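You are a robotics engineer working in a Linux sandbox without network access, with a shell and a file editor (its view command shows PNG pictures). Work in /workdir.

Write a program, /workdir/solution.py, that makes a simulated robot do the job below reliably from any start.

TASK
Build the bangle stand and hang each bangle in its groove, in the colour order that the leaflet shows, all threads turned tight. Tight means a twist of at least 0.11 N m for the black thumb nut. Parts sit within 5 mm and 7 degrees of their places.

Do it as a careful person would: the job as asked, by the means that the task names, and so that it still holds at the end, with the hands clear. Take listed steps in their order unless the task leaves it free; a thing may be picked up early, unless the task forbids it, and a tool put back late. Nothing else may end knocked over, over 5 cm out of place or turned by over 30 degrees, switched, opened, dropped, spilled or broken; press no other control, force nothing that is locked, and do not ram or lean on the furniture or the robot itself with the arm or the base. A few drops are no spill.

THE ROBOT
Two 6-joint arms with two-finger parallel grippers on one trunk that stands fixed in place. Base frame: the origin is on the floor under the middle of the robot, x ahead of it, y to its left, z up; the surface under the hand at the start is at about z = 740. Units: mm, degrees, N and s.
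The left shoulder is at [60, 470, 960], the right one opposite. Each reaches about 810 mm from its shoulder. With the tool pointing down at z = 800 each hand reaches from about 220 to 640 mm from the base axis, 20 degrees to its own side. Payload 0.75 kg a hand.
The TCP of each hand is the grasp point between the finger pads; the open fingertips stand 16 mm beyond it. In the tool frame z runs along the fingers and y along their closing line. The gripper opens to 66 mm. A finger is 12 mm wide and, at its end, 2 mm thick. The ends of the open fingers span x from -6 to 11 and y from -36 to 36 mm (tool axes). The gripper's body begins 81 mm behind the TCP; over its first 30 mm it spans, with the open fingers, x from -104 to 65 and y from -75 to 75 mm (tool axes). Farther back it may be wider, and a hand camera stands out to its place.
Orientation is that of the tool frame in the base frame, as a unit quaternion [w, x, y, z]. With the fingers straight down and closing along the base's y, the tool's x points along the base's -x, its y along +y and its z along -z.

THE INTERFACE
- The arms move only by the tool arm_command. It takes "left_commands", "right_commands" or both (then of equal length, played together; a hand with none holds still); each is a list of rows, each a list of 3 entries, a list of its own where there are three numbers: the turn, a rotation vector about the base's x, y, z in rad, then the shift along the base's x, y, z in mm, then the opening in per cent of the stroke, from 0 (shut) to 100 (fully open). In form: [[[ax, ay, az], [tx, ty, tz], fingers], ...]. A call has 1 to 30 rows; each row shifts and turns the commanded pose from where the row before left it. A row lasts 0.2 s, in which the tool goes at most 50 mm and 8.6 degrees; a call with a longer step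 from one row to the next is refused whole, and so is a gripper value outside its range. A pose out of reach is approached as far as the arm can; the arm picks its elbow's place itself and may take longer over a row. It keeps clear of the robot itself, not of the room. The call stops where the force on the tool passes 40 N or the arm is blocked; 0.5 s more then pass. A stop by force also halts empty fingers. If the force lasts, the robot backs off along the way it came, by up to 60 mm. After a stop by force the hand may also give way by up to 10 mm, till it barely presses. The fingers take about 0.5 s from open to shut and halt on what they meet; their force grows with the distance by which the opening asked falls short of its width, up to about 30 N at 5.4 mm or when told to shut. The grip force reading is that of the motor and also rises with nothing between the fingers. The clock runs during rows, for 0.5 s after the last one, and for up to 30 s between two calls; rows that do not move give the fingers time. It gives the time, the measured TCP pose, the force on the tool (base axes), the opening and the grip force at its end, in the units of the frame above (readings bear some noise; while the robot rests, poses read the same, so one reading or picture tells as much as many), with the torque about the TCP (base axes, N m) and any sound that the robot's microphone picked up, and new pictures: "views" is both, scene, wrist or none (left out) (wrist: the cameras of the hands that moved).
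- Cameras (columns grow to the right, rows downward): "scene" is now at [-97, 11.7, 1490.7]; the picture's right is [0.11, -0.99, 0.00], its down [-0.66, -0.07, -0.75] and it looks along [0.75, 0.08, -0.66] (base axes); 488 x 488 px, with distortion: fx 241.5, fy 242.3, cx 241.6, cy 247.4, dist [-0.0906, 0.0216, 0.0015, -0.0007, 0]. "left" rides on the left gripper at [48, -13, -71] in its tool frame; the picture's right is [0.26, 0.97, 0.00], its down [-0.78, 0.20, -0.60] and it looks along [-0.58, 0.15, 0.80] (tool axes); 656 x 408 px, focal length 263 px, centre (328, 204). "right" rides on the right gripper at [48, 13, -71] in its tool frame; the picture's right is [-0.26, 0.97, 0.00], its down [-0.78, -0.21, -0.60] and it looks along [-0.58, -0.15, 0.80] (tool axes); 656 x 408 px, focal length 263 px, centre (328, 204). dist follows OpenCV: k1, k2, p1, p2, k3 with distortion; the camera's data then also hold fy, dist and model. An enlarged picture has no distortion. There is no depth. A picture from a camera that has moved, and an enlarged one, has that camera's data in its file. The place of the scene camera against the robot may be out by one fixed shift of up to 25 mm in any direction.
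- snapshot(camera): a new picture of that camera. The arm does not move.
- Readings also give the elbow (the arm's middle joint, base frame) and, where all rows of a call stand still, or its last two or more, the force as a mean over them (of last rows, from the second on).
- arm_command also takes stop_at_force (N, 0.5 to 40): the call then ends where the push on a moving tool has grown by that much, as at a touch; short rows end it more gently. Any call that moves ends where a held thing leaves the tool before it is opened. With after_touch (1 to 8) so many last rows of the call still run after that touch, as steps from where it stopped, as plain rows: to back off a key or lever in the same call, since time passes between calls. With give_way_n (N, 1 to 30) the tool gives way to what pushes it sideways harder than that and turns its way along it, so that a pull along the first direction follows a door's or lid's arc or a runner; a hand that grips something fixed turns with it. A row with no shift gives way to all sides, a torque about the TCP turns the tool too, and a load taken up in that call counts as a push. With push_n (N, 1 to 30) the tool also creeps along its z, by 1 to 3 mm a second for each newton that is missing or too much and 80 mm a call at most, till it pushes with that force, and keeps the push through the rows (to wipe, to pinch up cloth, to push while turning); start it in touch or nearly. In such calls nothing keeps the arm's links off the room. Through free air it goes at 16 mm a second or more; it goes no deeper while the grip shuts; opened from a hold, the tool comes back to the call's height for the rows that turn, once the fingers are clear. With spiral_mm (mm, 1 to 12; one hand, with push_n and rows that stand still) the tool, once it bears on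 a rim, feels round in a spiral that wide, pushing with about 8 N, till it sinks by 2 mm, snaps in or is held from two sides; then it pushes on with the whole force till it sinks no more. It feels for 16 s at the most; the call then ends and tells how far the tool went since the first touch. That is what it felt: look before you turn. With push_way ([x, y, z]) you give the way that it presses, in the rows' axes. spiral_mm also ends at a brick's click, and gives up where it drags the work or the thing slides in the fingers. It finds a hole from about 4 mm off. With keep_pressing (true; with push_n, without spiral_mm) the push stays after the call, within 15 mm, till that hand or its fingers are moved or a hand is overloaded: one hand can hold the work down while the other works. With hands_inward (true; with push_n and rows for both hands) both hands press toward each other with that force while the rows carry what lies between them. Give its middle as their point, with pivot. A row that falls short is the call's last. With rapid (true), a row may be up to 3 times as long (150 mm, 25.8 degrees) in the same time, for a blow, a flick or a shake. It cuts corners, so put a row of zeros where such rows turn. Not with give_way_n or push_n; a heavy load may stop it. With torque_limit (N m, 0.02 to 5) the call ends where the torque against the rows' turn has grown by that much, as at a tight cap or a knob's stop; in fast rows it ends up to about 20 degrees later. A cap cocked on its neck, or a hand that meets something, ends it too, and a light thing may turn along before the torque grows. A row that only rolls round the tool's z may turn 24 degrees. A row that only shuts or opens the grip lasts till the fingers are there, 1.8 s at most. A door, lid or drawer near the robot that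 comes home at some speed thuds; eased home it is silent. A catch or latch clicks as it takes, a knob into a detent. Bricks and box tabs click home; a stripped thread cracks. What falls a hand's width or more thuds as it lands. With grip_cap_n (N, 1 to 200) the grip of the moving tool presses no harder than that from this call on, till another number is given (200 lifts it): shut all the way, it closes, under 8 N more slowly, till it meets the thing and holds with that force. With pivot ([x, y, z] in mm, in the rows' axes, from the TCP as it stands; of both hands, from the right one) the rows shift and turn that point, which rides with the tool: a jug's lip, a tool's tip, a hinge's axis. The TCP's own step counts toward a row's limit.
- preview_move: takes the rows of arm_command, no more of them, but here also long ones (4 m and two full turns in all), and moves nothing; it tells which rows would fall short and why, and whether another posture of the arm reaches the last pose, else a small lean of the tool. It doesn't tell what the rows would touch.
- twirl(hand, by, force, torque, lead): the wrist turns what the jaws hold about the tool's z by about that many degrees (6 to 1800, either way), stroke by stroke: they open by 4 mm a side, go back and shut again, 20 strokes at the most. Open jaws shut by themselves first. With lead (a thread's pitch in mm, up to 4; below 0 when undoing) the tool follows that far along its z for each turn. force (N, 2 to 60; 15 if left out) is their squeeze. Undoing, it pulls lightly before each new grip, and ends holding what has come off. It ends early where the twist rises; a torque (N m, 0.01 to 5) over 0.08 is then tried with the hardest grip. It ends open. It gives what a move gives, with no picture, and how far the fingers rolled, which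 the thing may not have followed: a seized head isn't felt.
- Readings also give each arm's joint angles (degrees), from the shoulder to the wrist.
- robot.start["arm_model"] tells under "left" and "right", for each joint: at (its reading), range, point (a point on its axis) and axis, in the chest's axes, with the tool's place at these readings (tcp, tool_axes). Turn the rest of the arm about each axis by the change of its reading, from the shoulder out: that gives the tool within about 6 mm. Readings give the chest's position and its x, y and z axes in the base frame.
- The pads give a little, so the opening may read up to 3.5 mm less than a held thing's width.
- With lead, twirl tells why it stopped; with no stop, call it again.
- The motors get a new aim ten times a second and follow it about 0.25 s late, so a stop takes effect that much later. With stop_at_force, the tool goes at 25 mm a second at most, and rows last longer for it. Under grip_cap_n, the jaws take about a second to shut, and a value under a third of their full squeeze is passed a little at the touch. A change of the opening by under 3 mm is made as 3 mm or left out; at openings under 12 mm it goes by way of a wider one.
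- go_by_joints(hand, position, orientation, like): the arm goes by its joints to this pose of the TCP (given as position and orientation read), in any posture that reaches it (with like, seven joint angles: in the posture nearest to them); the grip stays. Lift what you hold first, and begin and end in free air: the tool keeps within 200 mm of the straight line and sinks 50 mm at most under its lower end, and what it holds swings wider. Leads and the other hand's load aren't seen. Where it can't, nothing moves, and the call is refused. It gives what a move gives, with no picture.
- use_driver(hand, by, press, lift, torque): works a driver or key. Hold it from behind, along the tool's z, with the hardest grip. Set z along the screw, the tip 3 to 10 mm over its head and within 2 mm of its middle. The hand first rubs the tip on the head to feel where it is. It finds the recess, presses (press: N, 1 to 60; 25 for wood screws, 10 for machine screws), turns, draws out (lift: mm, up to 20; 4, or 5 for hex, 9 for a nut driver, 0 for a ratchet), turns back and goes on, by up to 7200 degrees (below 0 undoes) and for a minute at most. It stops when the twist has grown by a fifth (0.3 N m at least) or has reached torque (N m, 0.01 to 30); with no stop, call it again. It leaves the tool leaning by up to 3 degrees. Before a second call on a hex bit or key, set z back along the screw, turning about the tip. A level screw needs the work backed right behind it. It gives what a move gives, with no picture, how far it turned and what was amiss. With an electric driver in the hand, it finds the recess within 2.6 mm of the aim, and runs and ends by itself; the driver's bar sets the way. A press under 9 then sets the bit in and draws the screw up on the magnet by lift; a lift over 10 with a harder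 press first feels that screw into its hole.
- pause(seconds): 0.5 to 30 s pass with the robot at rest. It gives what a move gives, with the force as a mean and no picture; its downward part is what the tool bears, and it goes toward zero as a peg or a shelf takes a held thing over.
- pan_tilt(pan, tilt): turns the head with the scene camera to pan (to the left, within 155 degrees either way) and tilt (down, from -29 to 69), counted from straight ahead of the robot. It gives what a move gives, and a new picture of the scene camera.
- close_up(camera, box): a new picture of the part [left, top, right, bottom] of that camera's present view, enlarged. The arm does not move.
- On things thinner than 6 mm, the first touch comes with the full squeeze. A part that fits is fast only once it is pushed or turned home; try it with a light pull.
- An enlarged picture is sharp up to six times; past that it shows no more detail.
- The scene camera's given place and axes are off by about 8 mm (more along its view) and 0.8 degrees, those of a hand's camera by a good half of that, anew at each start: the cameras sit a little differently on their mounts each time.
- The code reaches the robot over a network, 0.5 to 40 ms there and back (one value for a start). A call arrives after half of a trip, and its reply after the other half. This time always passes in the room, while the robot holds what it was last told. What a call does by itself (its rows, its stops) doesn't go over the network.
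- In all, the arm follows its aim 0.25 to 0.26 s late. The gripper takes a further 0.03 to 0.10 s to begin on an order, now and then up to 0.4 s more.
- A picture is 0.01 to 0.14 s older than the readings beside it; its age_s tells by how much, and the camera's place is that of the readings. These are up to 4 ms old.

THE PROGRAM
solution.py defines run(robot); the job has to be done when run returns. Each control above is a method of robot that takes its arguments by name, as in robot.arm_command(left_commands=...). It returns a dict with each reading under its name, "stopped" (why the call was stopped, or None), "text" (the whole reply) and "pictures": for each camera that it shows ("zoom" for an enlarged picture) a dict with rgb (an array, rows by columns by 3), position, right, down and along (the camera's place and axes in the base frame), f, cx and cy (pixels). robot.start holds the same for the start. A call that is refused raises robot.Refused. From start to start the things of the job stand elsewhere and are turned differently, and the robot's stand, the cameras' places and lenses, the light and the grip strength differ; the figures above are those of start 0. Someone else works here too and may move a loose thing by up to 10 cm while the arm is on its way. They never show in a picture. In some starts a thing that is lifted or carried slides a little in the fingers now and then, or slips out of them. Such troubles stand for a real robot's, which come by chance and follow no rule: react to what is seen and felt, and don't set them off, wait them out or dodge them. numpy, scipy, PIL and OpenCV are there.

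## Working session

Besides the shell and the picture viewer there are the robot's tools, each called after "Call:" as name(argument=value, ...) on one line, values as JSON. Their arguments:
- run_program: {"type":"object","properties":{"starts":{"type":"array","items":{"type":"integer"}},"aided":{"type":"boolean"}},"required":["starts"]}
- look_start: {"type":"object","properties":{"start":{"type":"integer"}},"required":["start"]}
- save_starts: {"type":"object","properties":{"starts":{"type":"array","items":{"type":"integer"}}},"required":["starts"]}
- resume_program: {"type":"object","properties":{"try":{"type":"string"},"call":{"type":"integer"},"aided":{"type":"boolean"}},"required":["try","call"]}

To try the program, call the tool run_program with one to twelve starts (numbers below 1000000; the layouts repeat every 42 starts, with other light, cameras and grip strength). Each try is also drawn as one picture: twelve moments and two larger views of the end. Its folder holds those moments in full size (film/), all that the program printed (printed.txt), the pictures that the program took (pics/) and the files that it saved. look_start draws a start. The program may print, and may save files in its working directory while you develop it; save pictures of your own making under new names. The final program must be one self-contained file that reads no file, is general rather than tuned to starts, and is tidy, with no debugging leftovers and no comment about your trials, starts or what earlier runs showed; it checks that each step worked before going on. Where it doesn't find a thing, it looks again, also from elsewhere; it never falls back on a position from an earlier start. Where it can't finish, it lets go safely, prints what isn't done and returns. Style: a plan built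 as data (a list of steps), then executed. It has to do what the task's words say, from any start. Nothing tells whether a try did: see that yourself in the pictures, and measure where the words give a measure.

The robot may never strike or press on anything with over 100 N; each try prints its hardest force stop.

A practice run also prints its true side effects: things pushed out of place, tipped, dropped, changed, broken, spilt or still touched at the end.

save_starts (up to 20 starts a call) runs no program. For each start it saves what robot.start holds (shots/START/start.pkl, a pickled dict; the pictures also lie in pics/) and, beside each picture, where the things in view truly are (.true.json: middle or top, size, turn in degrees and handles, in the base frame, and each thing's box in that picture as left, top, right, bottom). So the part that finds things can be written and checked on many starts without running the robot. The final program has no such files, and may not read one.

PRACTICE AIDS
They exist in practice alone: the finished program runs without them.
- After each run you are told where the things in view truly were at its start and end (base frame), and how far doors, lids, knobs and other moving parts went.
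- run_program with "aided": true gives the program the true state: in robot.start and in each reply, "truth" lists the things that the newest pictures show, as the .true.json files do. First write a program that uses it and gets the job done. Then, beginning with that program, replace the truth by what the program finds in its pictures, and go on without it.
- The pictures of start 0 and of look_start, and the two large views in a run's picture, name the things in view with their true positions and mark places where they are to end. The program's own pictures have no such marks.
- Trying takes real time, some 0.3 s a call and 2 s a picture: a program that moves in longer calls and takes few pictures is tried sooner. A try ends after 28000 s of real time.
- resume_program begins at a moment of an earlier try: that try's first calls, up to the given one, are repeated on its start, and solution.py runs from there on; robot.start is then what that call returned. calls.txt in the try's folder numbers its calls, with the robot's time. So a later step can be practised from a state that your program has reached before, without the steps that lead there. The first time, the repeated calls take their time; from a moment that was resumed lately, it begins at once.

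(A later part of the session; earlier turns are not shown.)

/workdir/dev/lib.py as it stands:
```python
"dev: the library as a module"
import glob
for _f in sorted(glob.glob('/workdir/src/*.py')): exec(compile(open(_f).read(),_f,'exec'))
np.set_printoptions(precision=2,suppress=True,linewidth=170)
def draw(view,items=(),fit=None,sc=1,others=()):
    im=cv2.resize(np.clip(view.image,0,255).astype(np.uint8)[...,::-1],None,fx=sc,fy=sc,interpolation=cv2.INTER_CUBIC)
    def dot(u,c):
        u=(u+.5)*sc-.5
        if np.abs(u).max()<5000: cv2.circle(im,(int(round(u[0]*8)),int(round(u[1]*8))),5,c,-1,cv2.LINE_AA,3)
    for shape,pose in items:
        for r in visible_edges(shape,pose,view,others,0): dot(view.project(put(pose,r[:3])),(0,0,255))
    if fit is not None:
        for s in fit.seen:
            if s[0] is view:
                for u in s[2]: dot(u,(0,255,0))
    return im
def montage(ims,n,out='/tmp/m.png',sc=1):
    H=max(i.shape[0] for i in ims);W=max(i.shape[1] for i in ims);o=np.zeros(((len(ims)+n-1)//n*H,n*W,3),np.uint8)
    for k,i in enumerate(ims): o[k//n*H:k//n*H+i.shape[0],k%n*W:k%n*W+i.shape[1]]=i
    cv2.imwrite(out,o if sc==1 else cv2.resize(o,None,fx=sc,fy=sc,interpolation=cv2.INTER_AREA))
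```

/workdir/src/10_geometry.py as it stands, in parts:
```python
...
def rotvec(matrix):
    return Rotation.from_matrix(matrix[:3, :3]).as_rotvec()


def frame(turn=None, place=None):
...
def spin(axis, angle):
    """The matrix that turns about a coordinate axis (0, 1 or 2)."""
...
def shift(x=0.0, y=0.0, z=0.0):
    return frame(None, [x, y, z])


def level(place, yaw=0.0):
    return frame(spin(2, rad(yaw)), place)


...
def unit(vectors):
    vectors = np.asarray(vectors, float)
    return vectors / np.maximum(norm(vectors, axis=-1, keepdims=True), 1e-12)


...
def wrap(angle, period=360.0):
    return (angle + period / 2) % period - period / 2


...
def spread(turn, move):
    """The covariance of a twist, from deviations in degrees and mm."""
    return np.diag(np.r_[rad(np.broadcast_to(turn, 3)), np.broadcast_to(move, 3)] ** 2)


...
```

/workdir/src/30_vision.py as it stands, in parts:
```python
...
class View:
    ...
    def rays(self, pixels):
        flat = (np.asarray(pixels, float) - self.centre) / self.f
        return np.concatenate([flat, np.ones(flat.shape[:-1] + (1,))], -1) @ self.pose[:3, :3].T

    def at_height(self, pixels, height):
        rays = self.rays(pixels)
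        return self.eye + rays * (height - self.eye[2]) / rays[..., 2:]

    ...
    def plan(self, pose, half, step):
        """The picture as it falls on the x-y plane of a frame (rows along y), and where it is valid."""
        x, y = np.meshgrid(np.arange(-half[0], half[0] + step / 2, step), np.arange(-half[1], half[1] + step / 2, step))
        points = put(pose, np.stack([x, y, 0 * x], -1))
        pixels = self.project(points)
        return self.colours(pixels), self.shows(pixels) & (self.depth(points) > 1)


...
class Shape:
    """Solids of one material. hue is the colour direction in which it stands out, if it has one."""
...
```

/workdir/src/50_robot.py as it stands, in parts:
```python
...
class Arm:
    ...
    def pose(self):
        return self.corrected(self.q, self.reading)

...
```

View /tmp/m1.png

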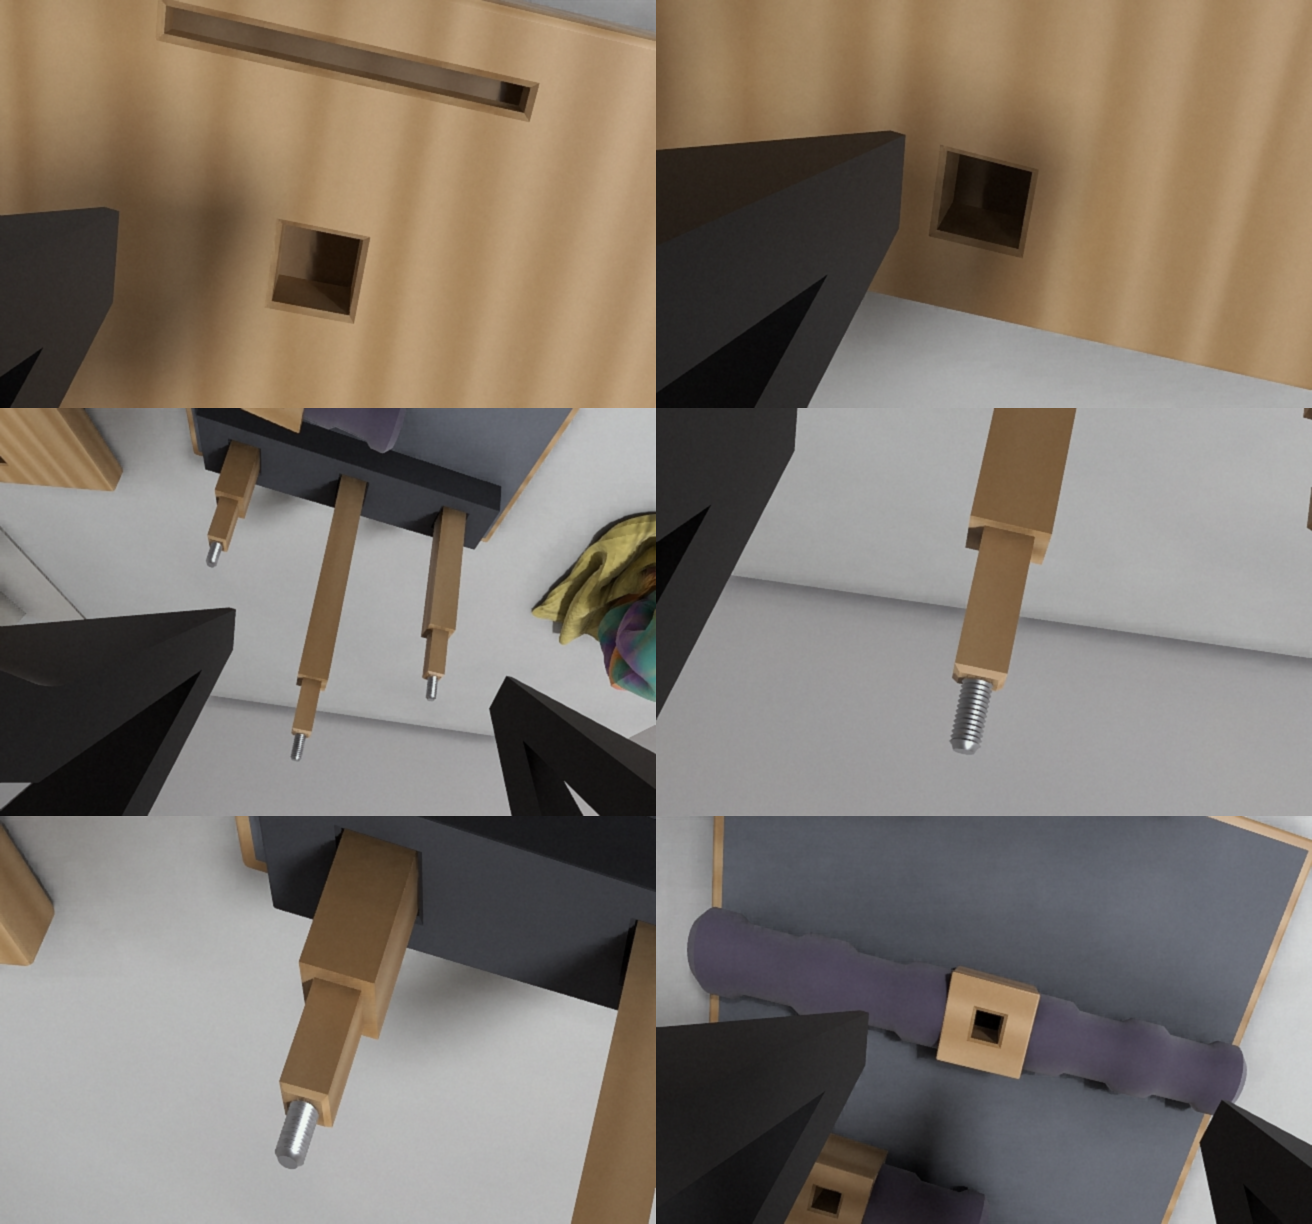

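View /tmp/m2.png

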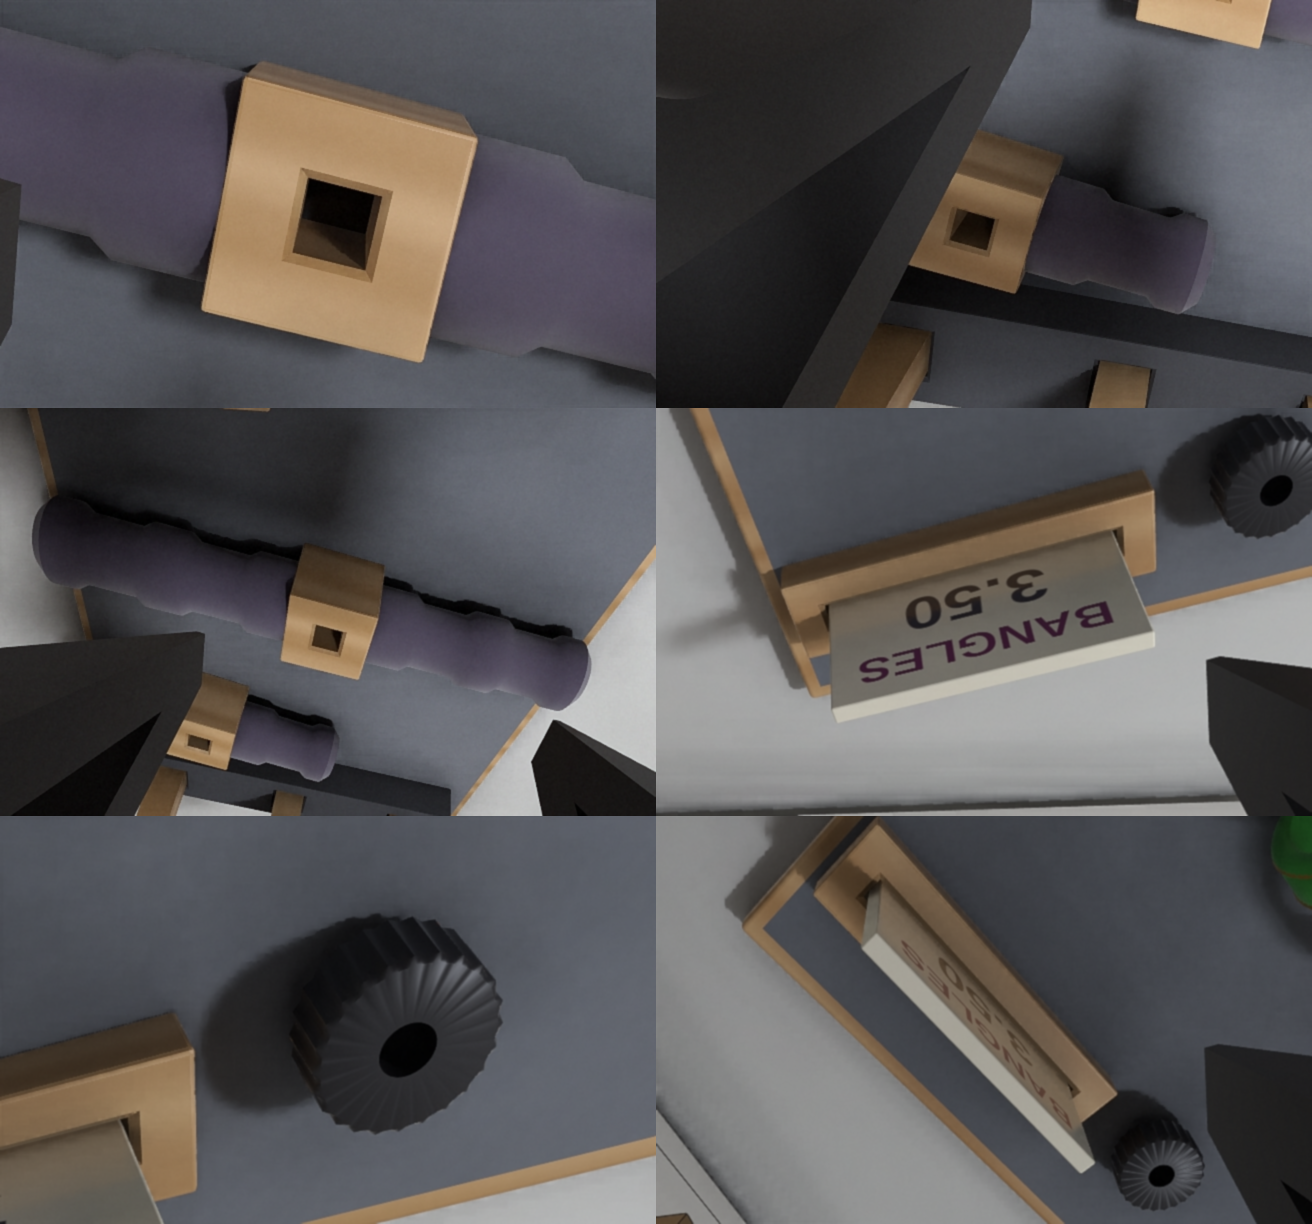

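View /tmp/m3.png

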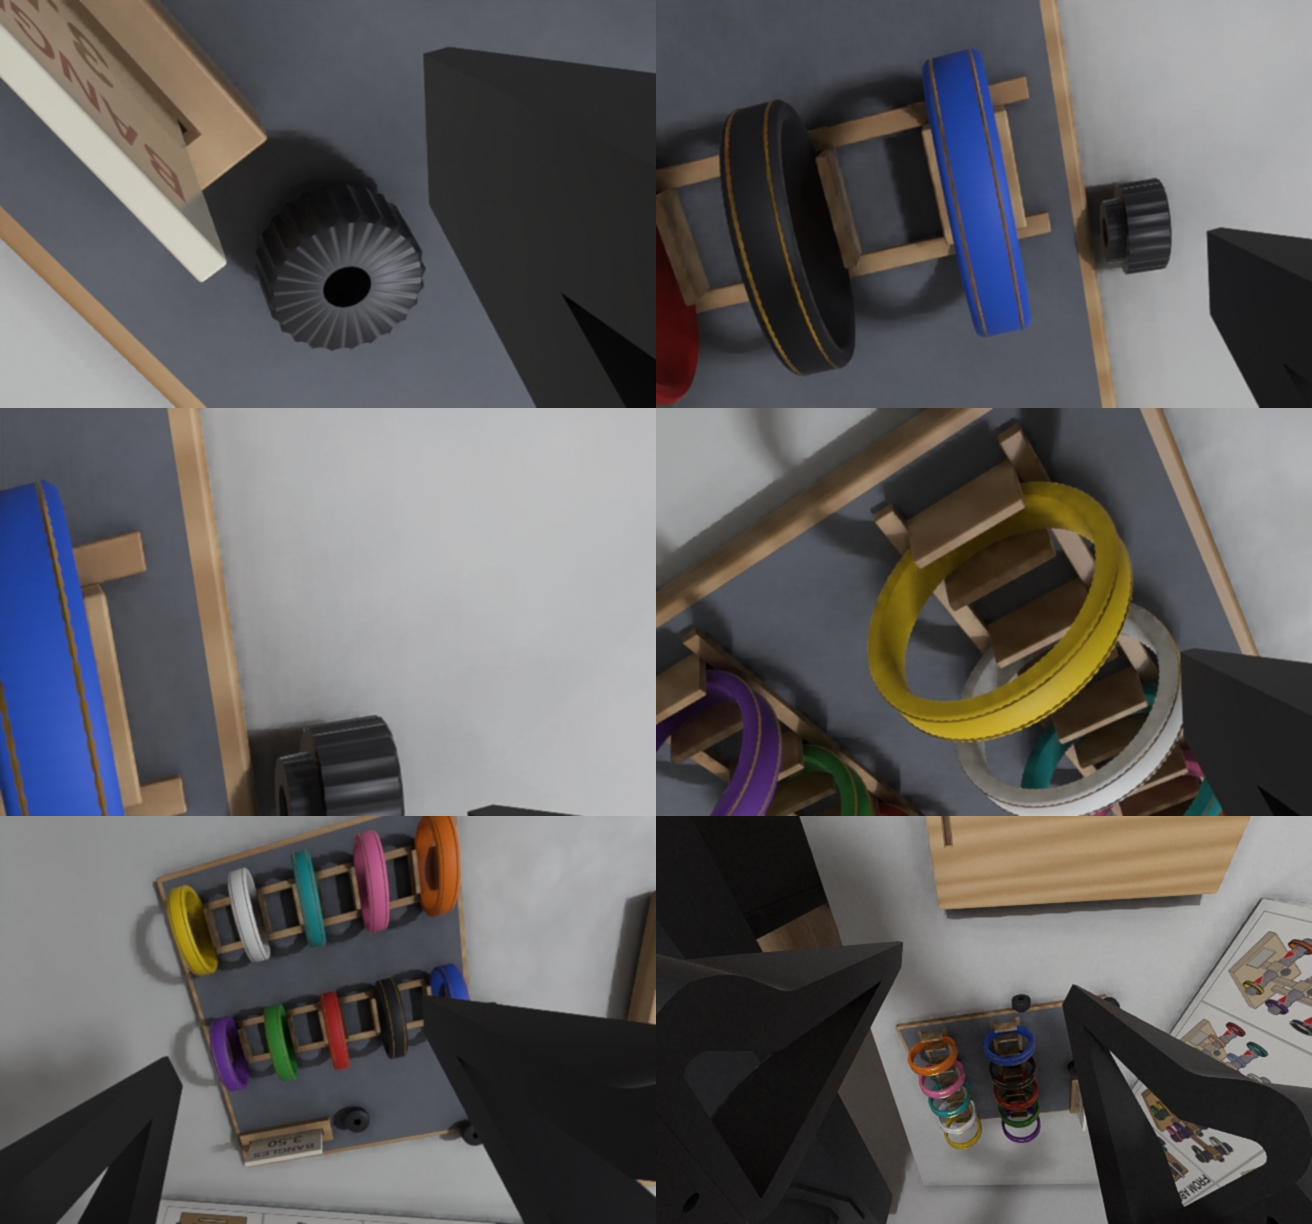

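View /tmp/m4.png

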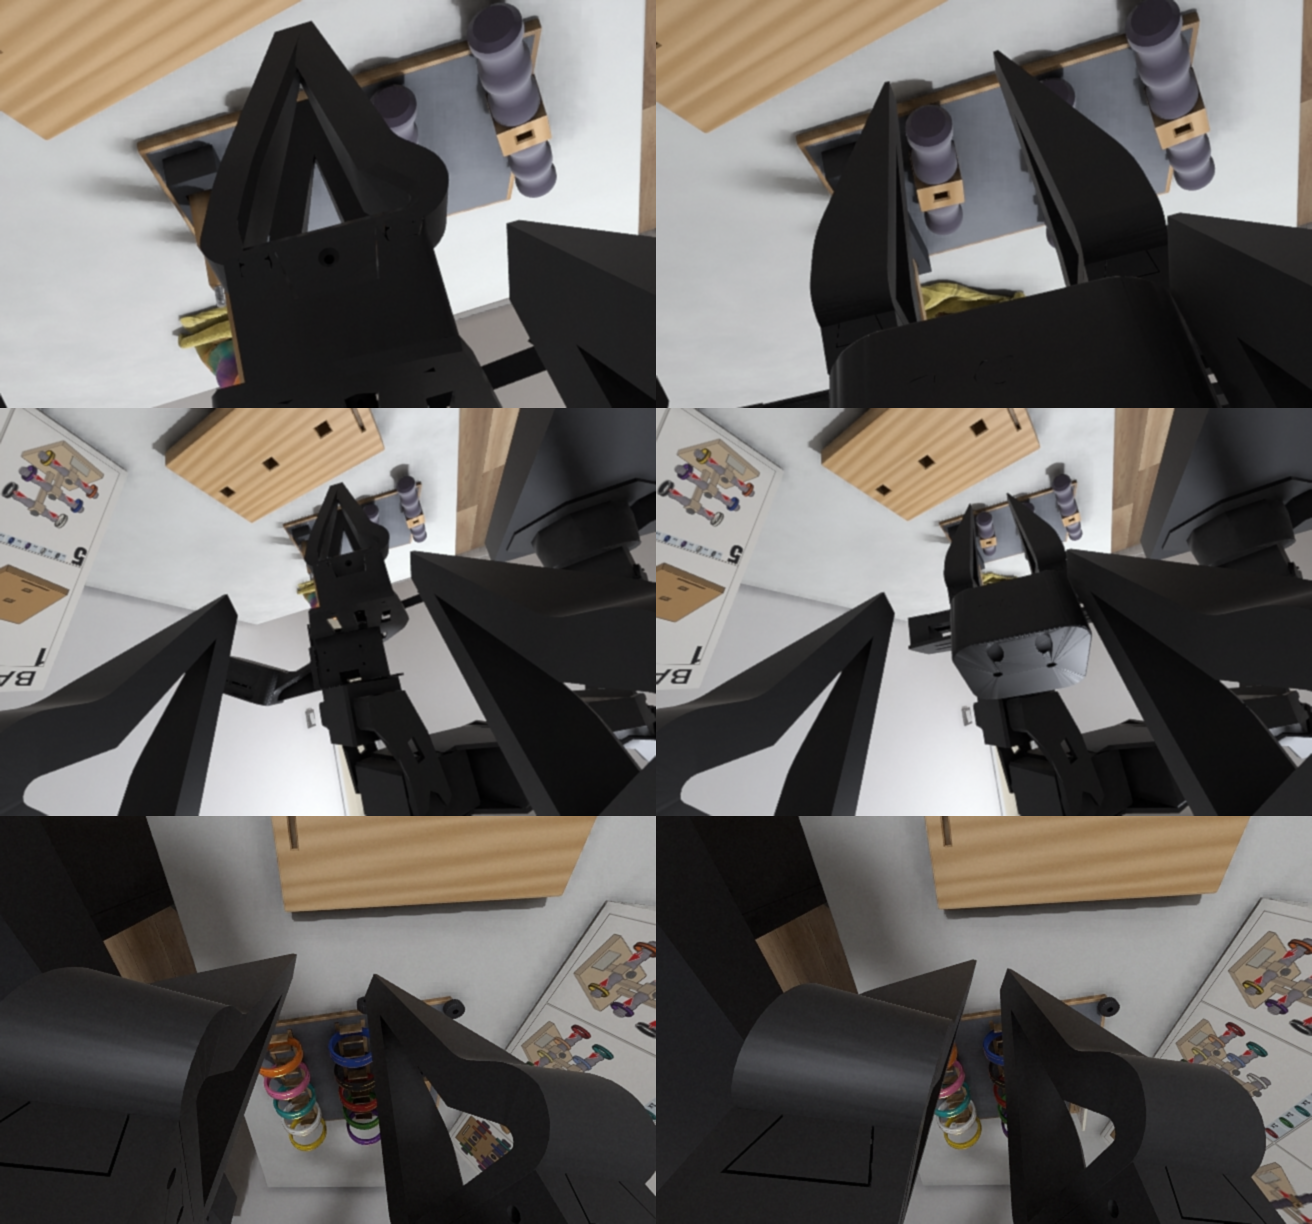

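```bash
cd /workdir; cat >> dev/lib.py <<'E'
def grid(view,pose,half,step,tick=5,gain=1.):
    c,ok=view.plan(pose,half,step);im=np.ascontiguousarray(np.clip(c*ok[...,None]*gain,0,255).astype(np.uint8)[...,::-1])
    ov=im.copy()
    for x in np.arange(-(half[0]//tick)*tick,half[0],tick):
        u=int(round((x+half[0])/step));cv2.line(ov,(u,0),(u,im.shape[0]),(0,255,0) if x else (0,0,255),1)
        if x%(2*tick)==0:cv2.putText(im,'%d'%x,(u+1,10),0,.35,(255,255,255),1)
    for y in np.arange(-(half[1]//tick)*tick,half[1],tick):
        u=int(round((y+half[1])/step));cv2.line(ov,(0,u),(im.shape[1],u),(0,255,0) if y else (0,0,255),1)
        if y%(2*tick)==0:cv2.putText(im,'%d'%y,(0,u-1),0,.35,(255,255,255),1)
    return cv2.addWeighted(im,.75,ov,.25,0)
E
cat > /tmp/a.py <<'E'
import sys,pickle; sys.path.insert(0,'/workdir/dev')
from lib import *
V,foot,off,cal,hp=pickle.load(open('runs/010_start0/views.pkl','rb'))
a=grid(V['hole0'],foot@shift(-80,0,0)@level([0,0,0],90),(42,42),.125)
b=grid(V['hole1'],foot@shift(96,0,0)@level([0,0,0],90),(30,30),.125)
montage([a,b],2,'/tmp/m1.png')
E
python /tmp/a.py
```

```text
(no output)
```

View /tmp/m1.png

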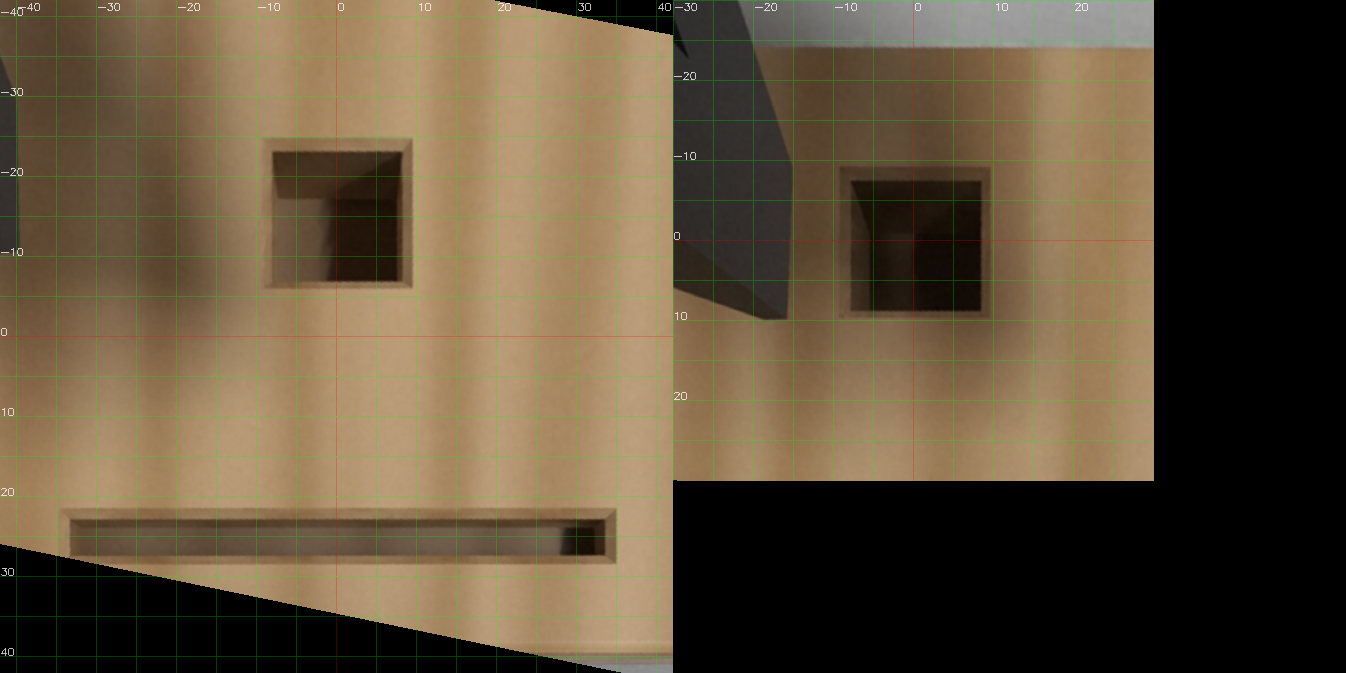

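```bash
cd /workdir; cat > /tmp/a.py <<'E'
import sys,pickle; sys.path.insert(0,'/workdir/dev')
from lib import *
V,foot,off,cal,hp=pickle.load(open('runs/010_start0/views.pkl','rb'))
def post(L,t=31,s=15,w=10):
    return Shape([Box([-8,-8,18],[8,8,L-t-s]),Box([-w/2,-w/2,L-t-s],[w/2,w/2,L-s],2)],is_wood,WOOD_HUE)
ims=[]
for nm,L,P,vs in(('tall',202,[543,356,750],['posts','posttop']),('short',102,[528,290,750],['posts','short'])):
    sh=post(L);pose=level(np.array(P)+off,-12)
    f=Fit(sh,pose,[V[k] for k in vs],spread([1,1,2],[3,3,.3]),reaches=(24,12,6,4,3));print(f.pose[:3,3]-off,deg(rotvec(f.pose)),f.share)
    face=frame(np.array([EY*-1,-EZ,EX]).T)
    ims.append(grid(V[vs[1]],f.pose@shift(-8,0,L-30)@face,(15,40),.125))
    ims.append(grid(V[vs[1]],f.pose@shift(-5,0,L-30)@face,(15,40),.125))
    ims.append(grid(V[vs[1]],f.pose@shift(0,0,L-30)@face,(15,40),.125))
montage(ims,6,'/tmp/m1.png')
HUB=Shape([Box([-16,-16,-16],[16,16,16],2)],is_wood,WOOD_HUE)
f=Fit(HUB,level(np.array([410,384,764])+off,-12),[V[k] for k in('hub','rollb','roll')],spread([2,2,2],3),reaches=(24,12,6,4,3));print(f.pose[:3,3]-off,deg(rotvec(f.pose)),f.share)
a=grid(V['hub'],f.pose@shift(z=16),(25,25),.1)
b=grid(V['roll'],f.pose@level([0,0,0],90),(115,25),.17)
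c=grid(V['roll2'],level(np.array([482,319,764])+off,-18+90),(75,25),.17)
montage([b,c],1,'/tmp/m2.png');montage([a,draw(V['rollb'],[(HUB,f.pose)])],2,'/tmp/m3.png')
E
python /tmp/a.py
```

```text
[542.94 357.58 750.2 ] [ -0.09   0.21 -12.28] 0.8523206751054853
[528.87 290.95 750.12] [ -0.1    0.01 -12.12] 0.7528089887640449
[410.35 386.19 763.22] [  0.05   0.15 -12.12] 1.0
```

View /tmp/m1.png

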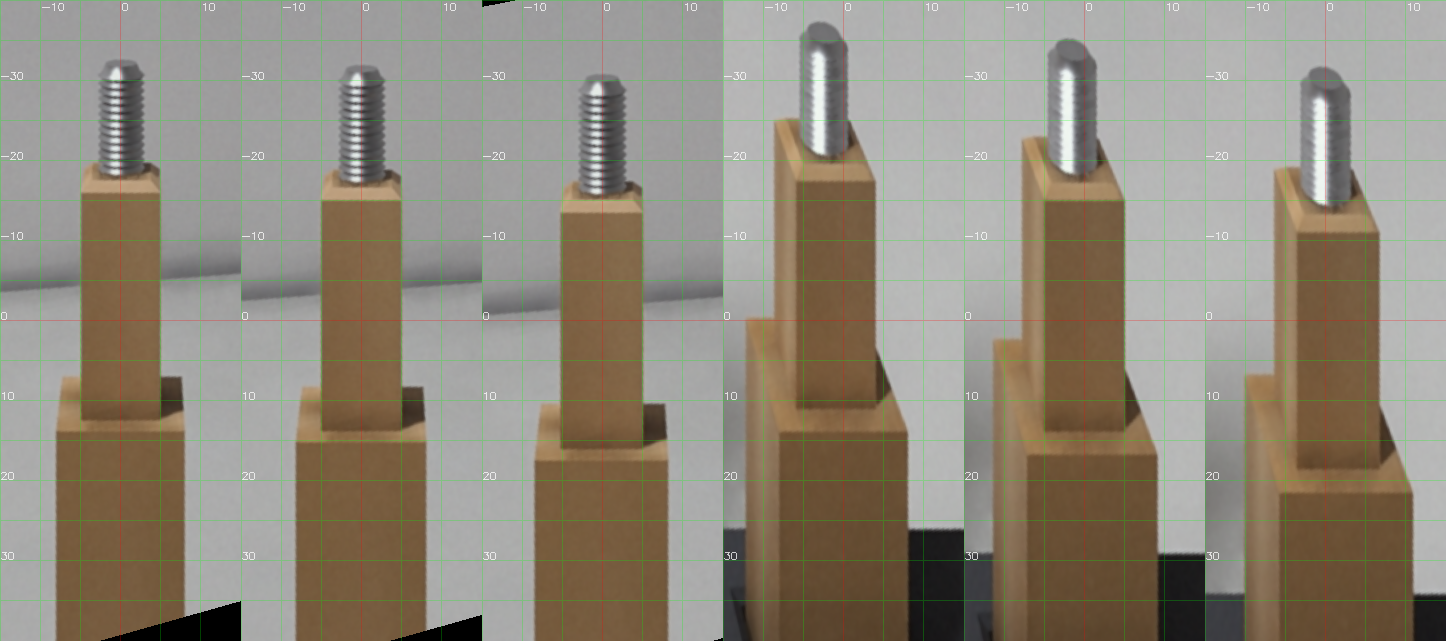

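View /tmp/m2.png

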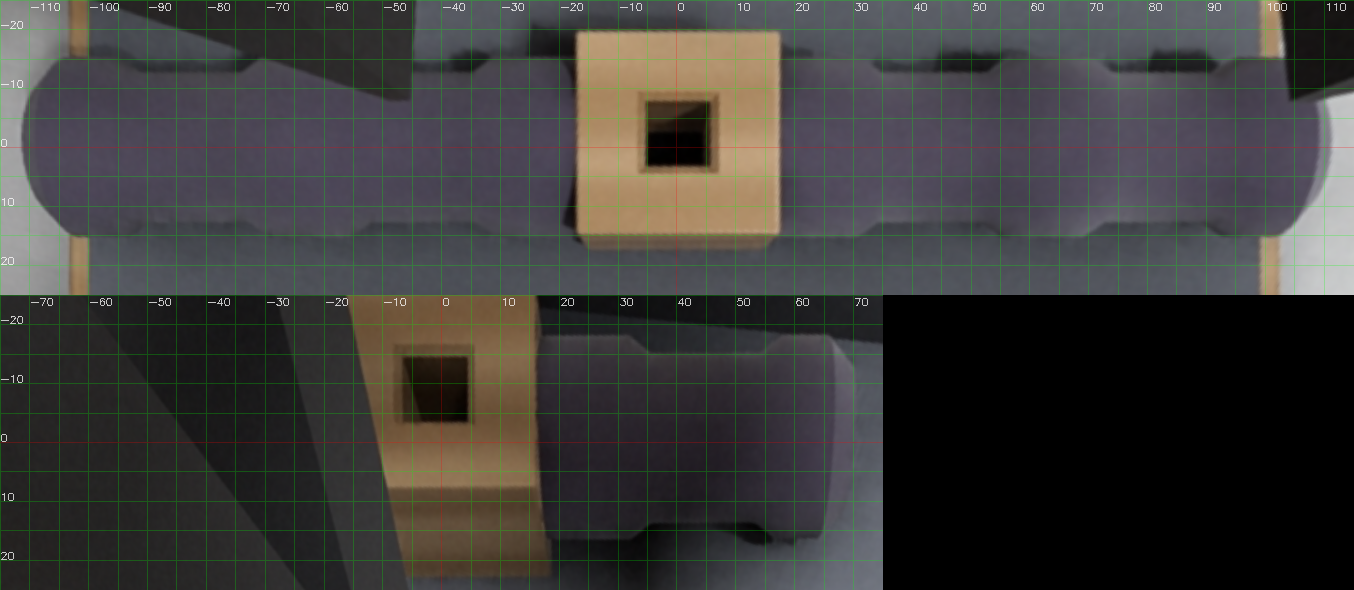

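View /tmp/m3.png

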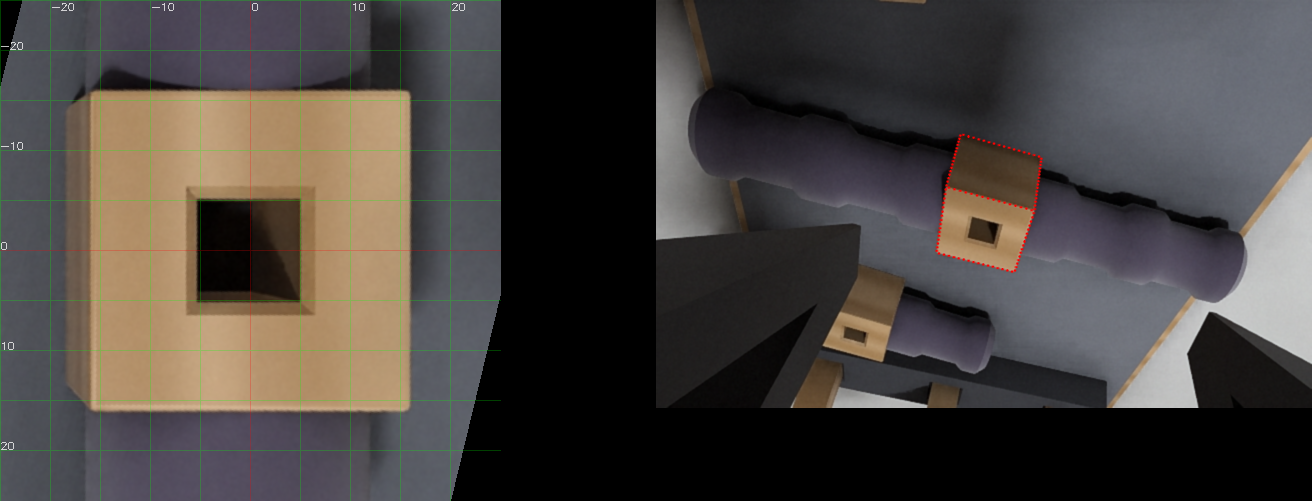

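```bash
cd /workdir; cat >> dev/lib.py <<'E'
def tri(*pairs):
    A=np.zeros((3,3));b=np.zeros(3)
    for v,u in pairs:
        d=unit(v.rays(u));P=np.eye(3)-np.outer(d,d);A+=P;b+=P@v.eye
    return np.linalg.solve(A,b)
E
cat > /tmp/a.py <<'E'
import sys,pickle; sys.path.insert(0,'/workdir/dev')
from lib import *
V,foot,off,cal,hp=pickle.load(open('runs/010_start0/views.pkl','rb'))
P=tri((V['nut'],(408,233)),(V['nutb'],(347,286)));print('nut top',P-off)
a=grid(V['nutb'],level(P),(16,16),.08,2,2);a2=grid(V['nut'],level(P),(16,16),.08,2,2)
Q=V['blue'].at_height((488,226),751);print(Q-off)
b=grid(V['blue'],level(Q,0),(16,16),.08,2,2)
# bangle
face=frame(np.array([EY*-1,-EZ,EX]).T)
Y=level(np.array([349,-322,777])+off+[-.8,-.5,0],100)
c=grid(V['yellow'],Y@shift(-6,0,0)@face,(36,36),.15)
d=grid(V['blue'],level(np.array([412,-141,777])+off,10)@shift(z=29),(36,36),.15)
# sign
S1=tri((V['sign'],(180,312)),(V['signb'],(208,533-408)));S2=tri((V['sign'],(499,237)),(V['signb'],(436,755-408)));print(S1-off,S2-off,norm(S1-S2))
montage([a,a2,b,c,d],3,'/tmp/m1.png')
ims=[]
for k in('fing0','body0'):
    v=V[k];T=v.other;e=put(inv(T),v.eye);print(k,e,getattr(v,'width',0))
    ims.append(grid(v,T@shift(0,np.sign(e[1])*15,-35 if k=='fing0' else -100)@frame(spin(0,np.pi/2)),(60,65) if k=='fing0' else (130,130),.2 if k=='fing0' else .4,10,2.5))
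for k in('fing1','body1'):
    v=V[k];T=v.other;e=put(inv(T),v.eye);print(k,e)
    ims.append(grid(v,T@shift(0,0,-35 if k=='fing1' else -100)@frame(np.array([EY,EZ,EX]).T),(60,65) if k=='fing1' else (130,130),.2 if k=='fing1' else .4,10,2.5))
montage(ims,2,'/tmp/m2.png')
E
python /tmp/a.py
```

```text
nut top [ 509.8  -207.    761.54]
[ 424.94 -100.28  751.  ]
[ 532.04 -304.53  793.66] [ 518.94 -240.78  796.83] 65.16367604973904
fing0 [  -2.1  -200.18 -131.07] 30.0
body0 [  -2.1  -200.18 -131.07] 0
fing1 [-200.77    0.79 -127.8 ]
body1 [-200.8     0.69 -127.81]
```

View /tmp/m1.png

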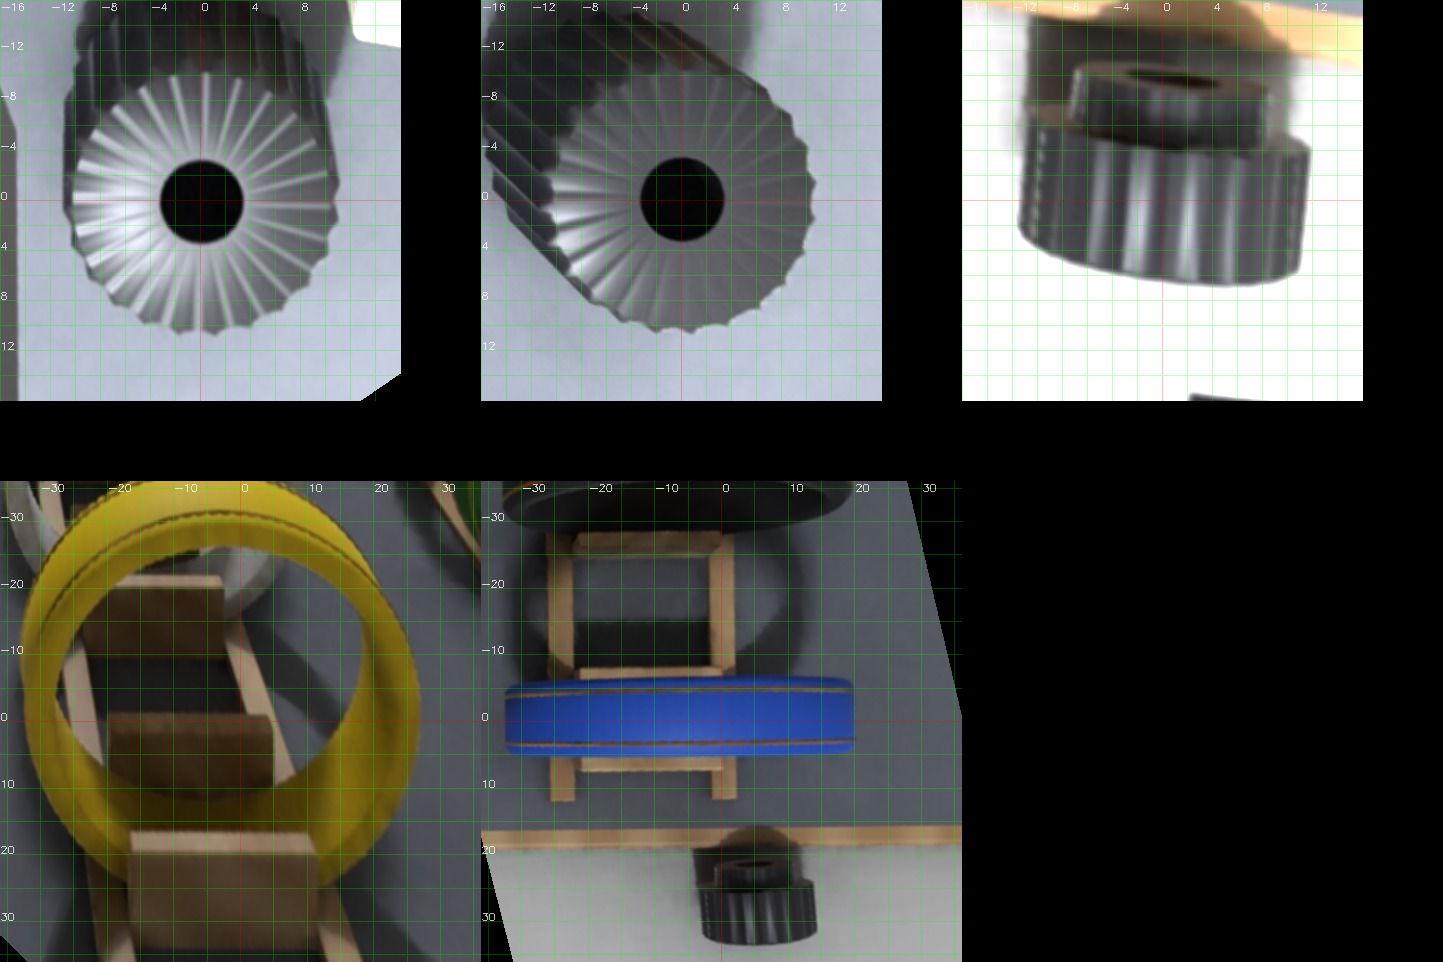

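View /tmp/m2.png

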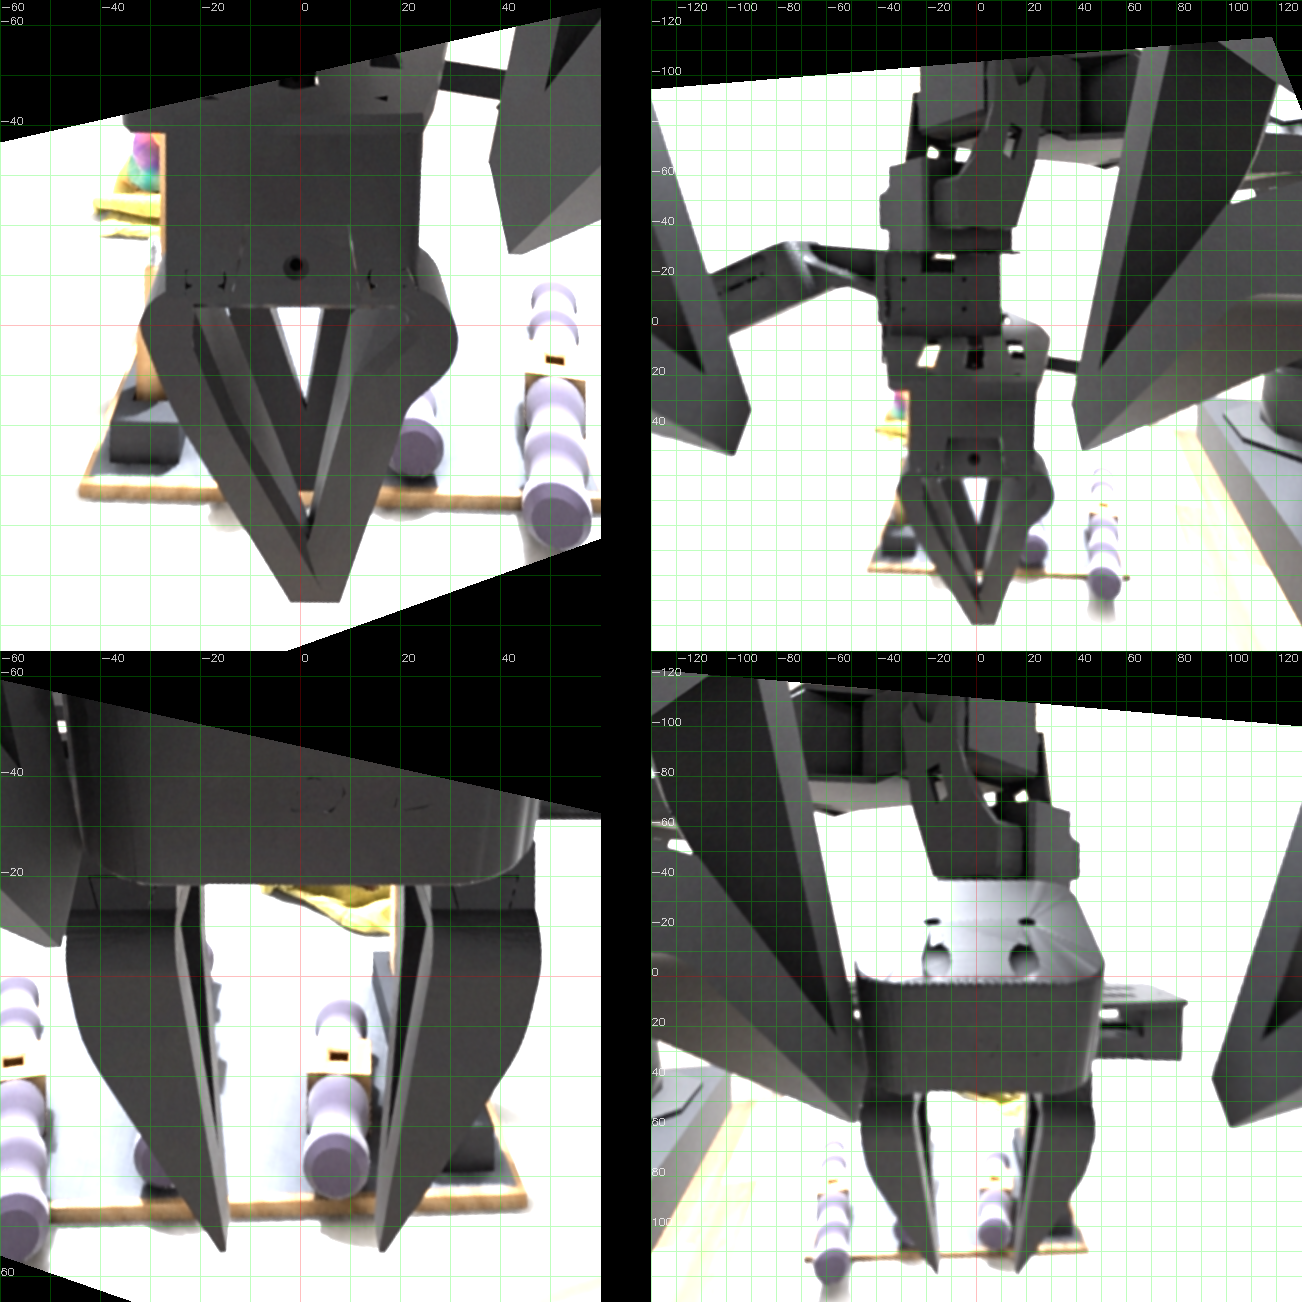

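```bash
cd /workdir; cat > /tmp/a.py <<'E'
import sys,pickle,json; sys.path.insert(0,'/workdir/dev')
from lib import *
rows=[]
for s in range(42):
    T=json.load(open(glob.glob(f'shots/{s}/pics/*scene*.true.json')[0]))
    if s==0: print(json.dumps(T)[:500])
    T=T if isinstance(T,list) else T.get('things',T)
    d={t['name']:t for t in T}
    def g(n):
        t=d.get(n);
        return None if t is None else np.r_[t['middle'][:2],t['turn_deg'] if 'turn_deg' in t else t['turn']]
    f,p,r,sg=g('bangle stand foot'),g('tall post'),g('red bangle'),g('price sign')
    print(s,*[('%4d %4d %4d |'%(a[0],a[1],wrap(a[2]+90)) if a is not None else '      ?        |') for a in(f,p,r,sg)])
E
python /tmp/a.py
```

```text
{"time_s": 0.0, "things": [{"name": "bangle stand foot", "centre": [459.0, 92.0, 752.0], "size": [160.0, 240.0, 24.0], "yaw": -87.0, "tilt": 0, "foot_top_z": [740.0, 764.0], "box": [204, 276, 252, 334]}, {"name": "price sign", "centre": [526.0, -270.0, 772.0], "size": [66.0, 4.0, 44.0], "yaw": -80.0, "tilt": 0, "foot_top_z": [750.0, 794.0], "box": [317, 289, 336, 297]}, {"name": "short post", "centre": [528.0, 290.0, 801.0], "size": [16.0, 16.0, 102.0], "yaw": -102.0, "tilt": 0, "foot_top_z": [7Traceback (most recent call last):
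  File "/tmp/a.py", line 12, in <module>
    f,p,r,sg=g('bangle stand foot'),g('tall post'),g('red bangle'),g('price sign')
             ~^^^^^^^^^^^^^^^^^^^^^
  File "/tmp/a.py", line 11, in g
    return None if t is None else np.r_[t['middle'][:2],t['turn_deg'] if 'turn_deg' in t else t['turn']]
                                        ~^^^^^^^^^^
KeyError: 'middle'
```

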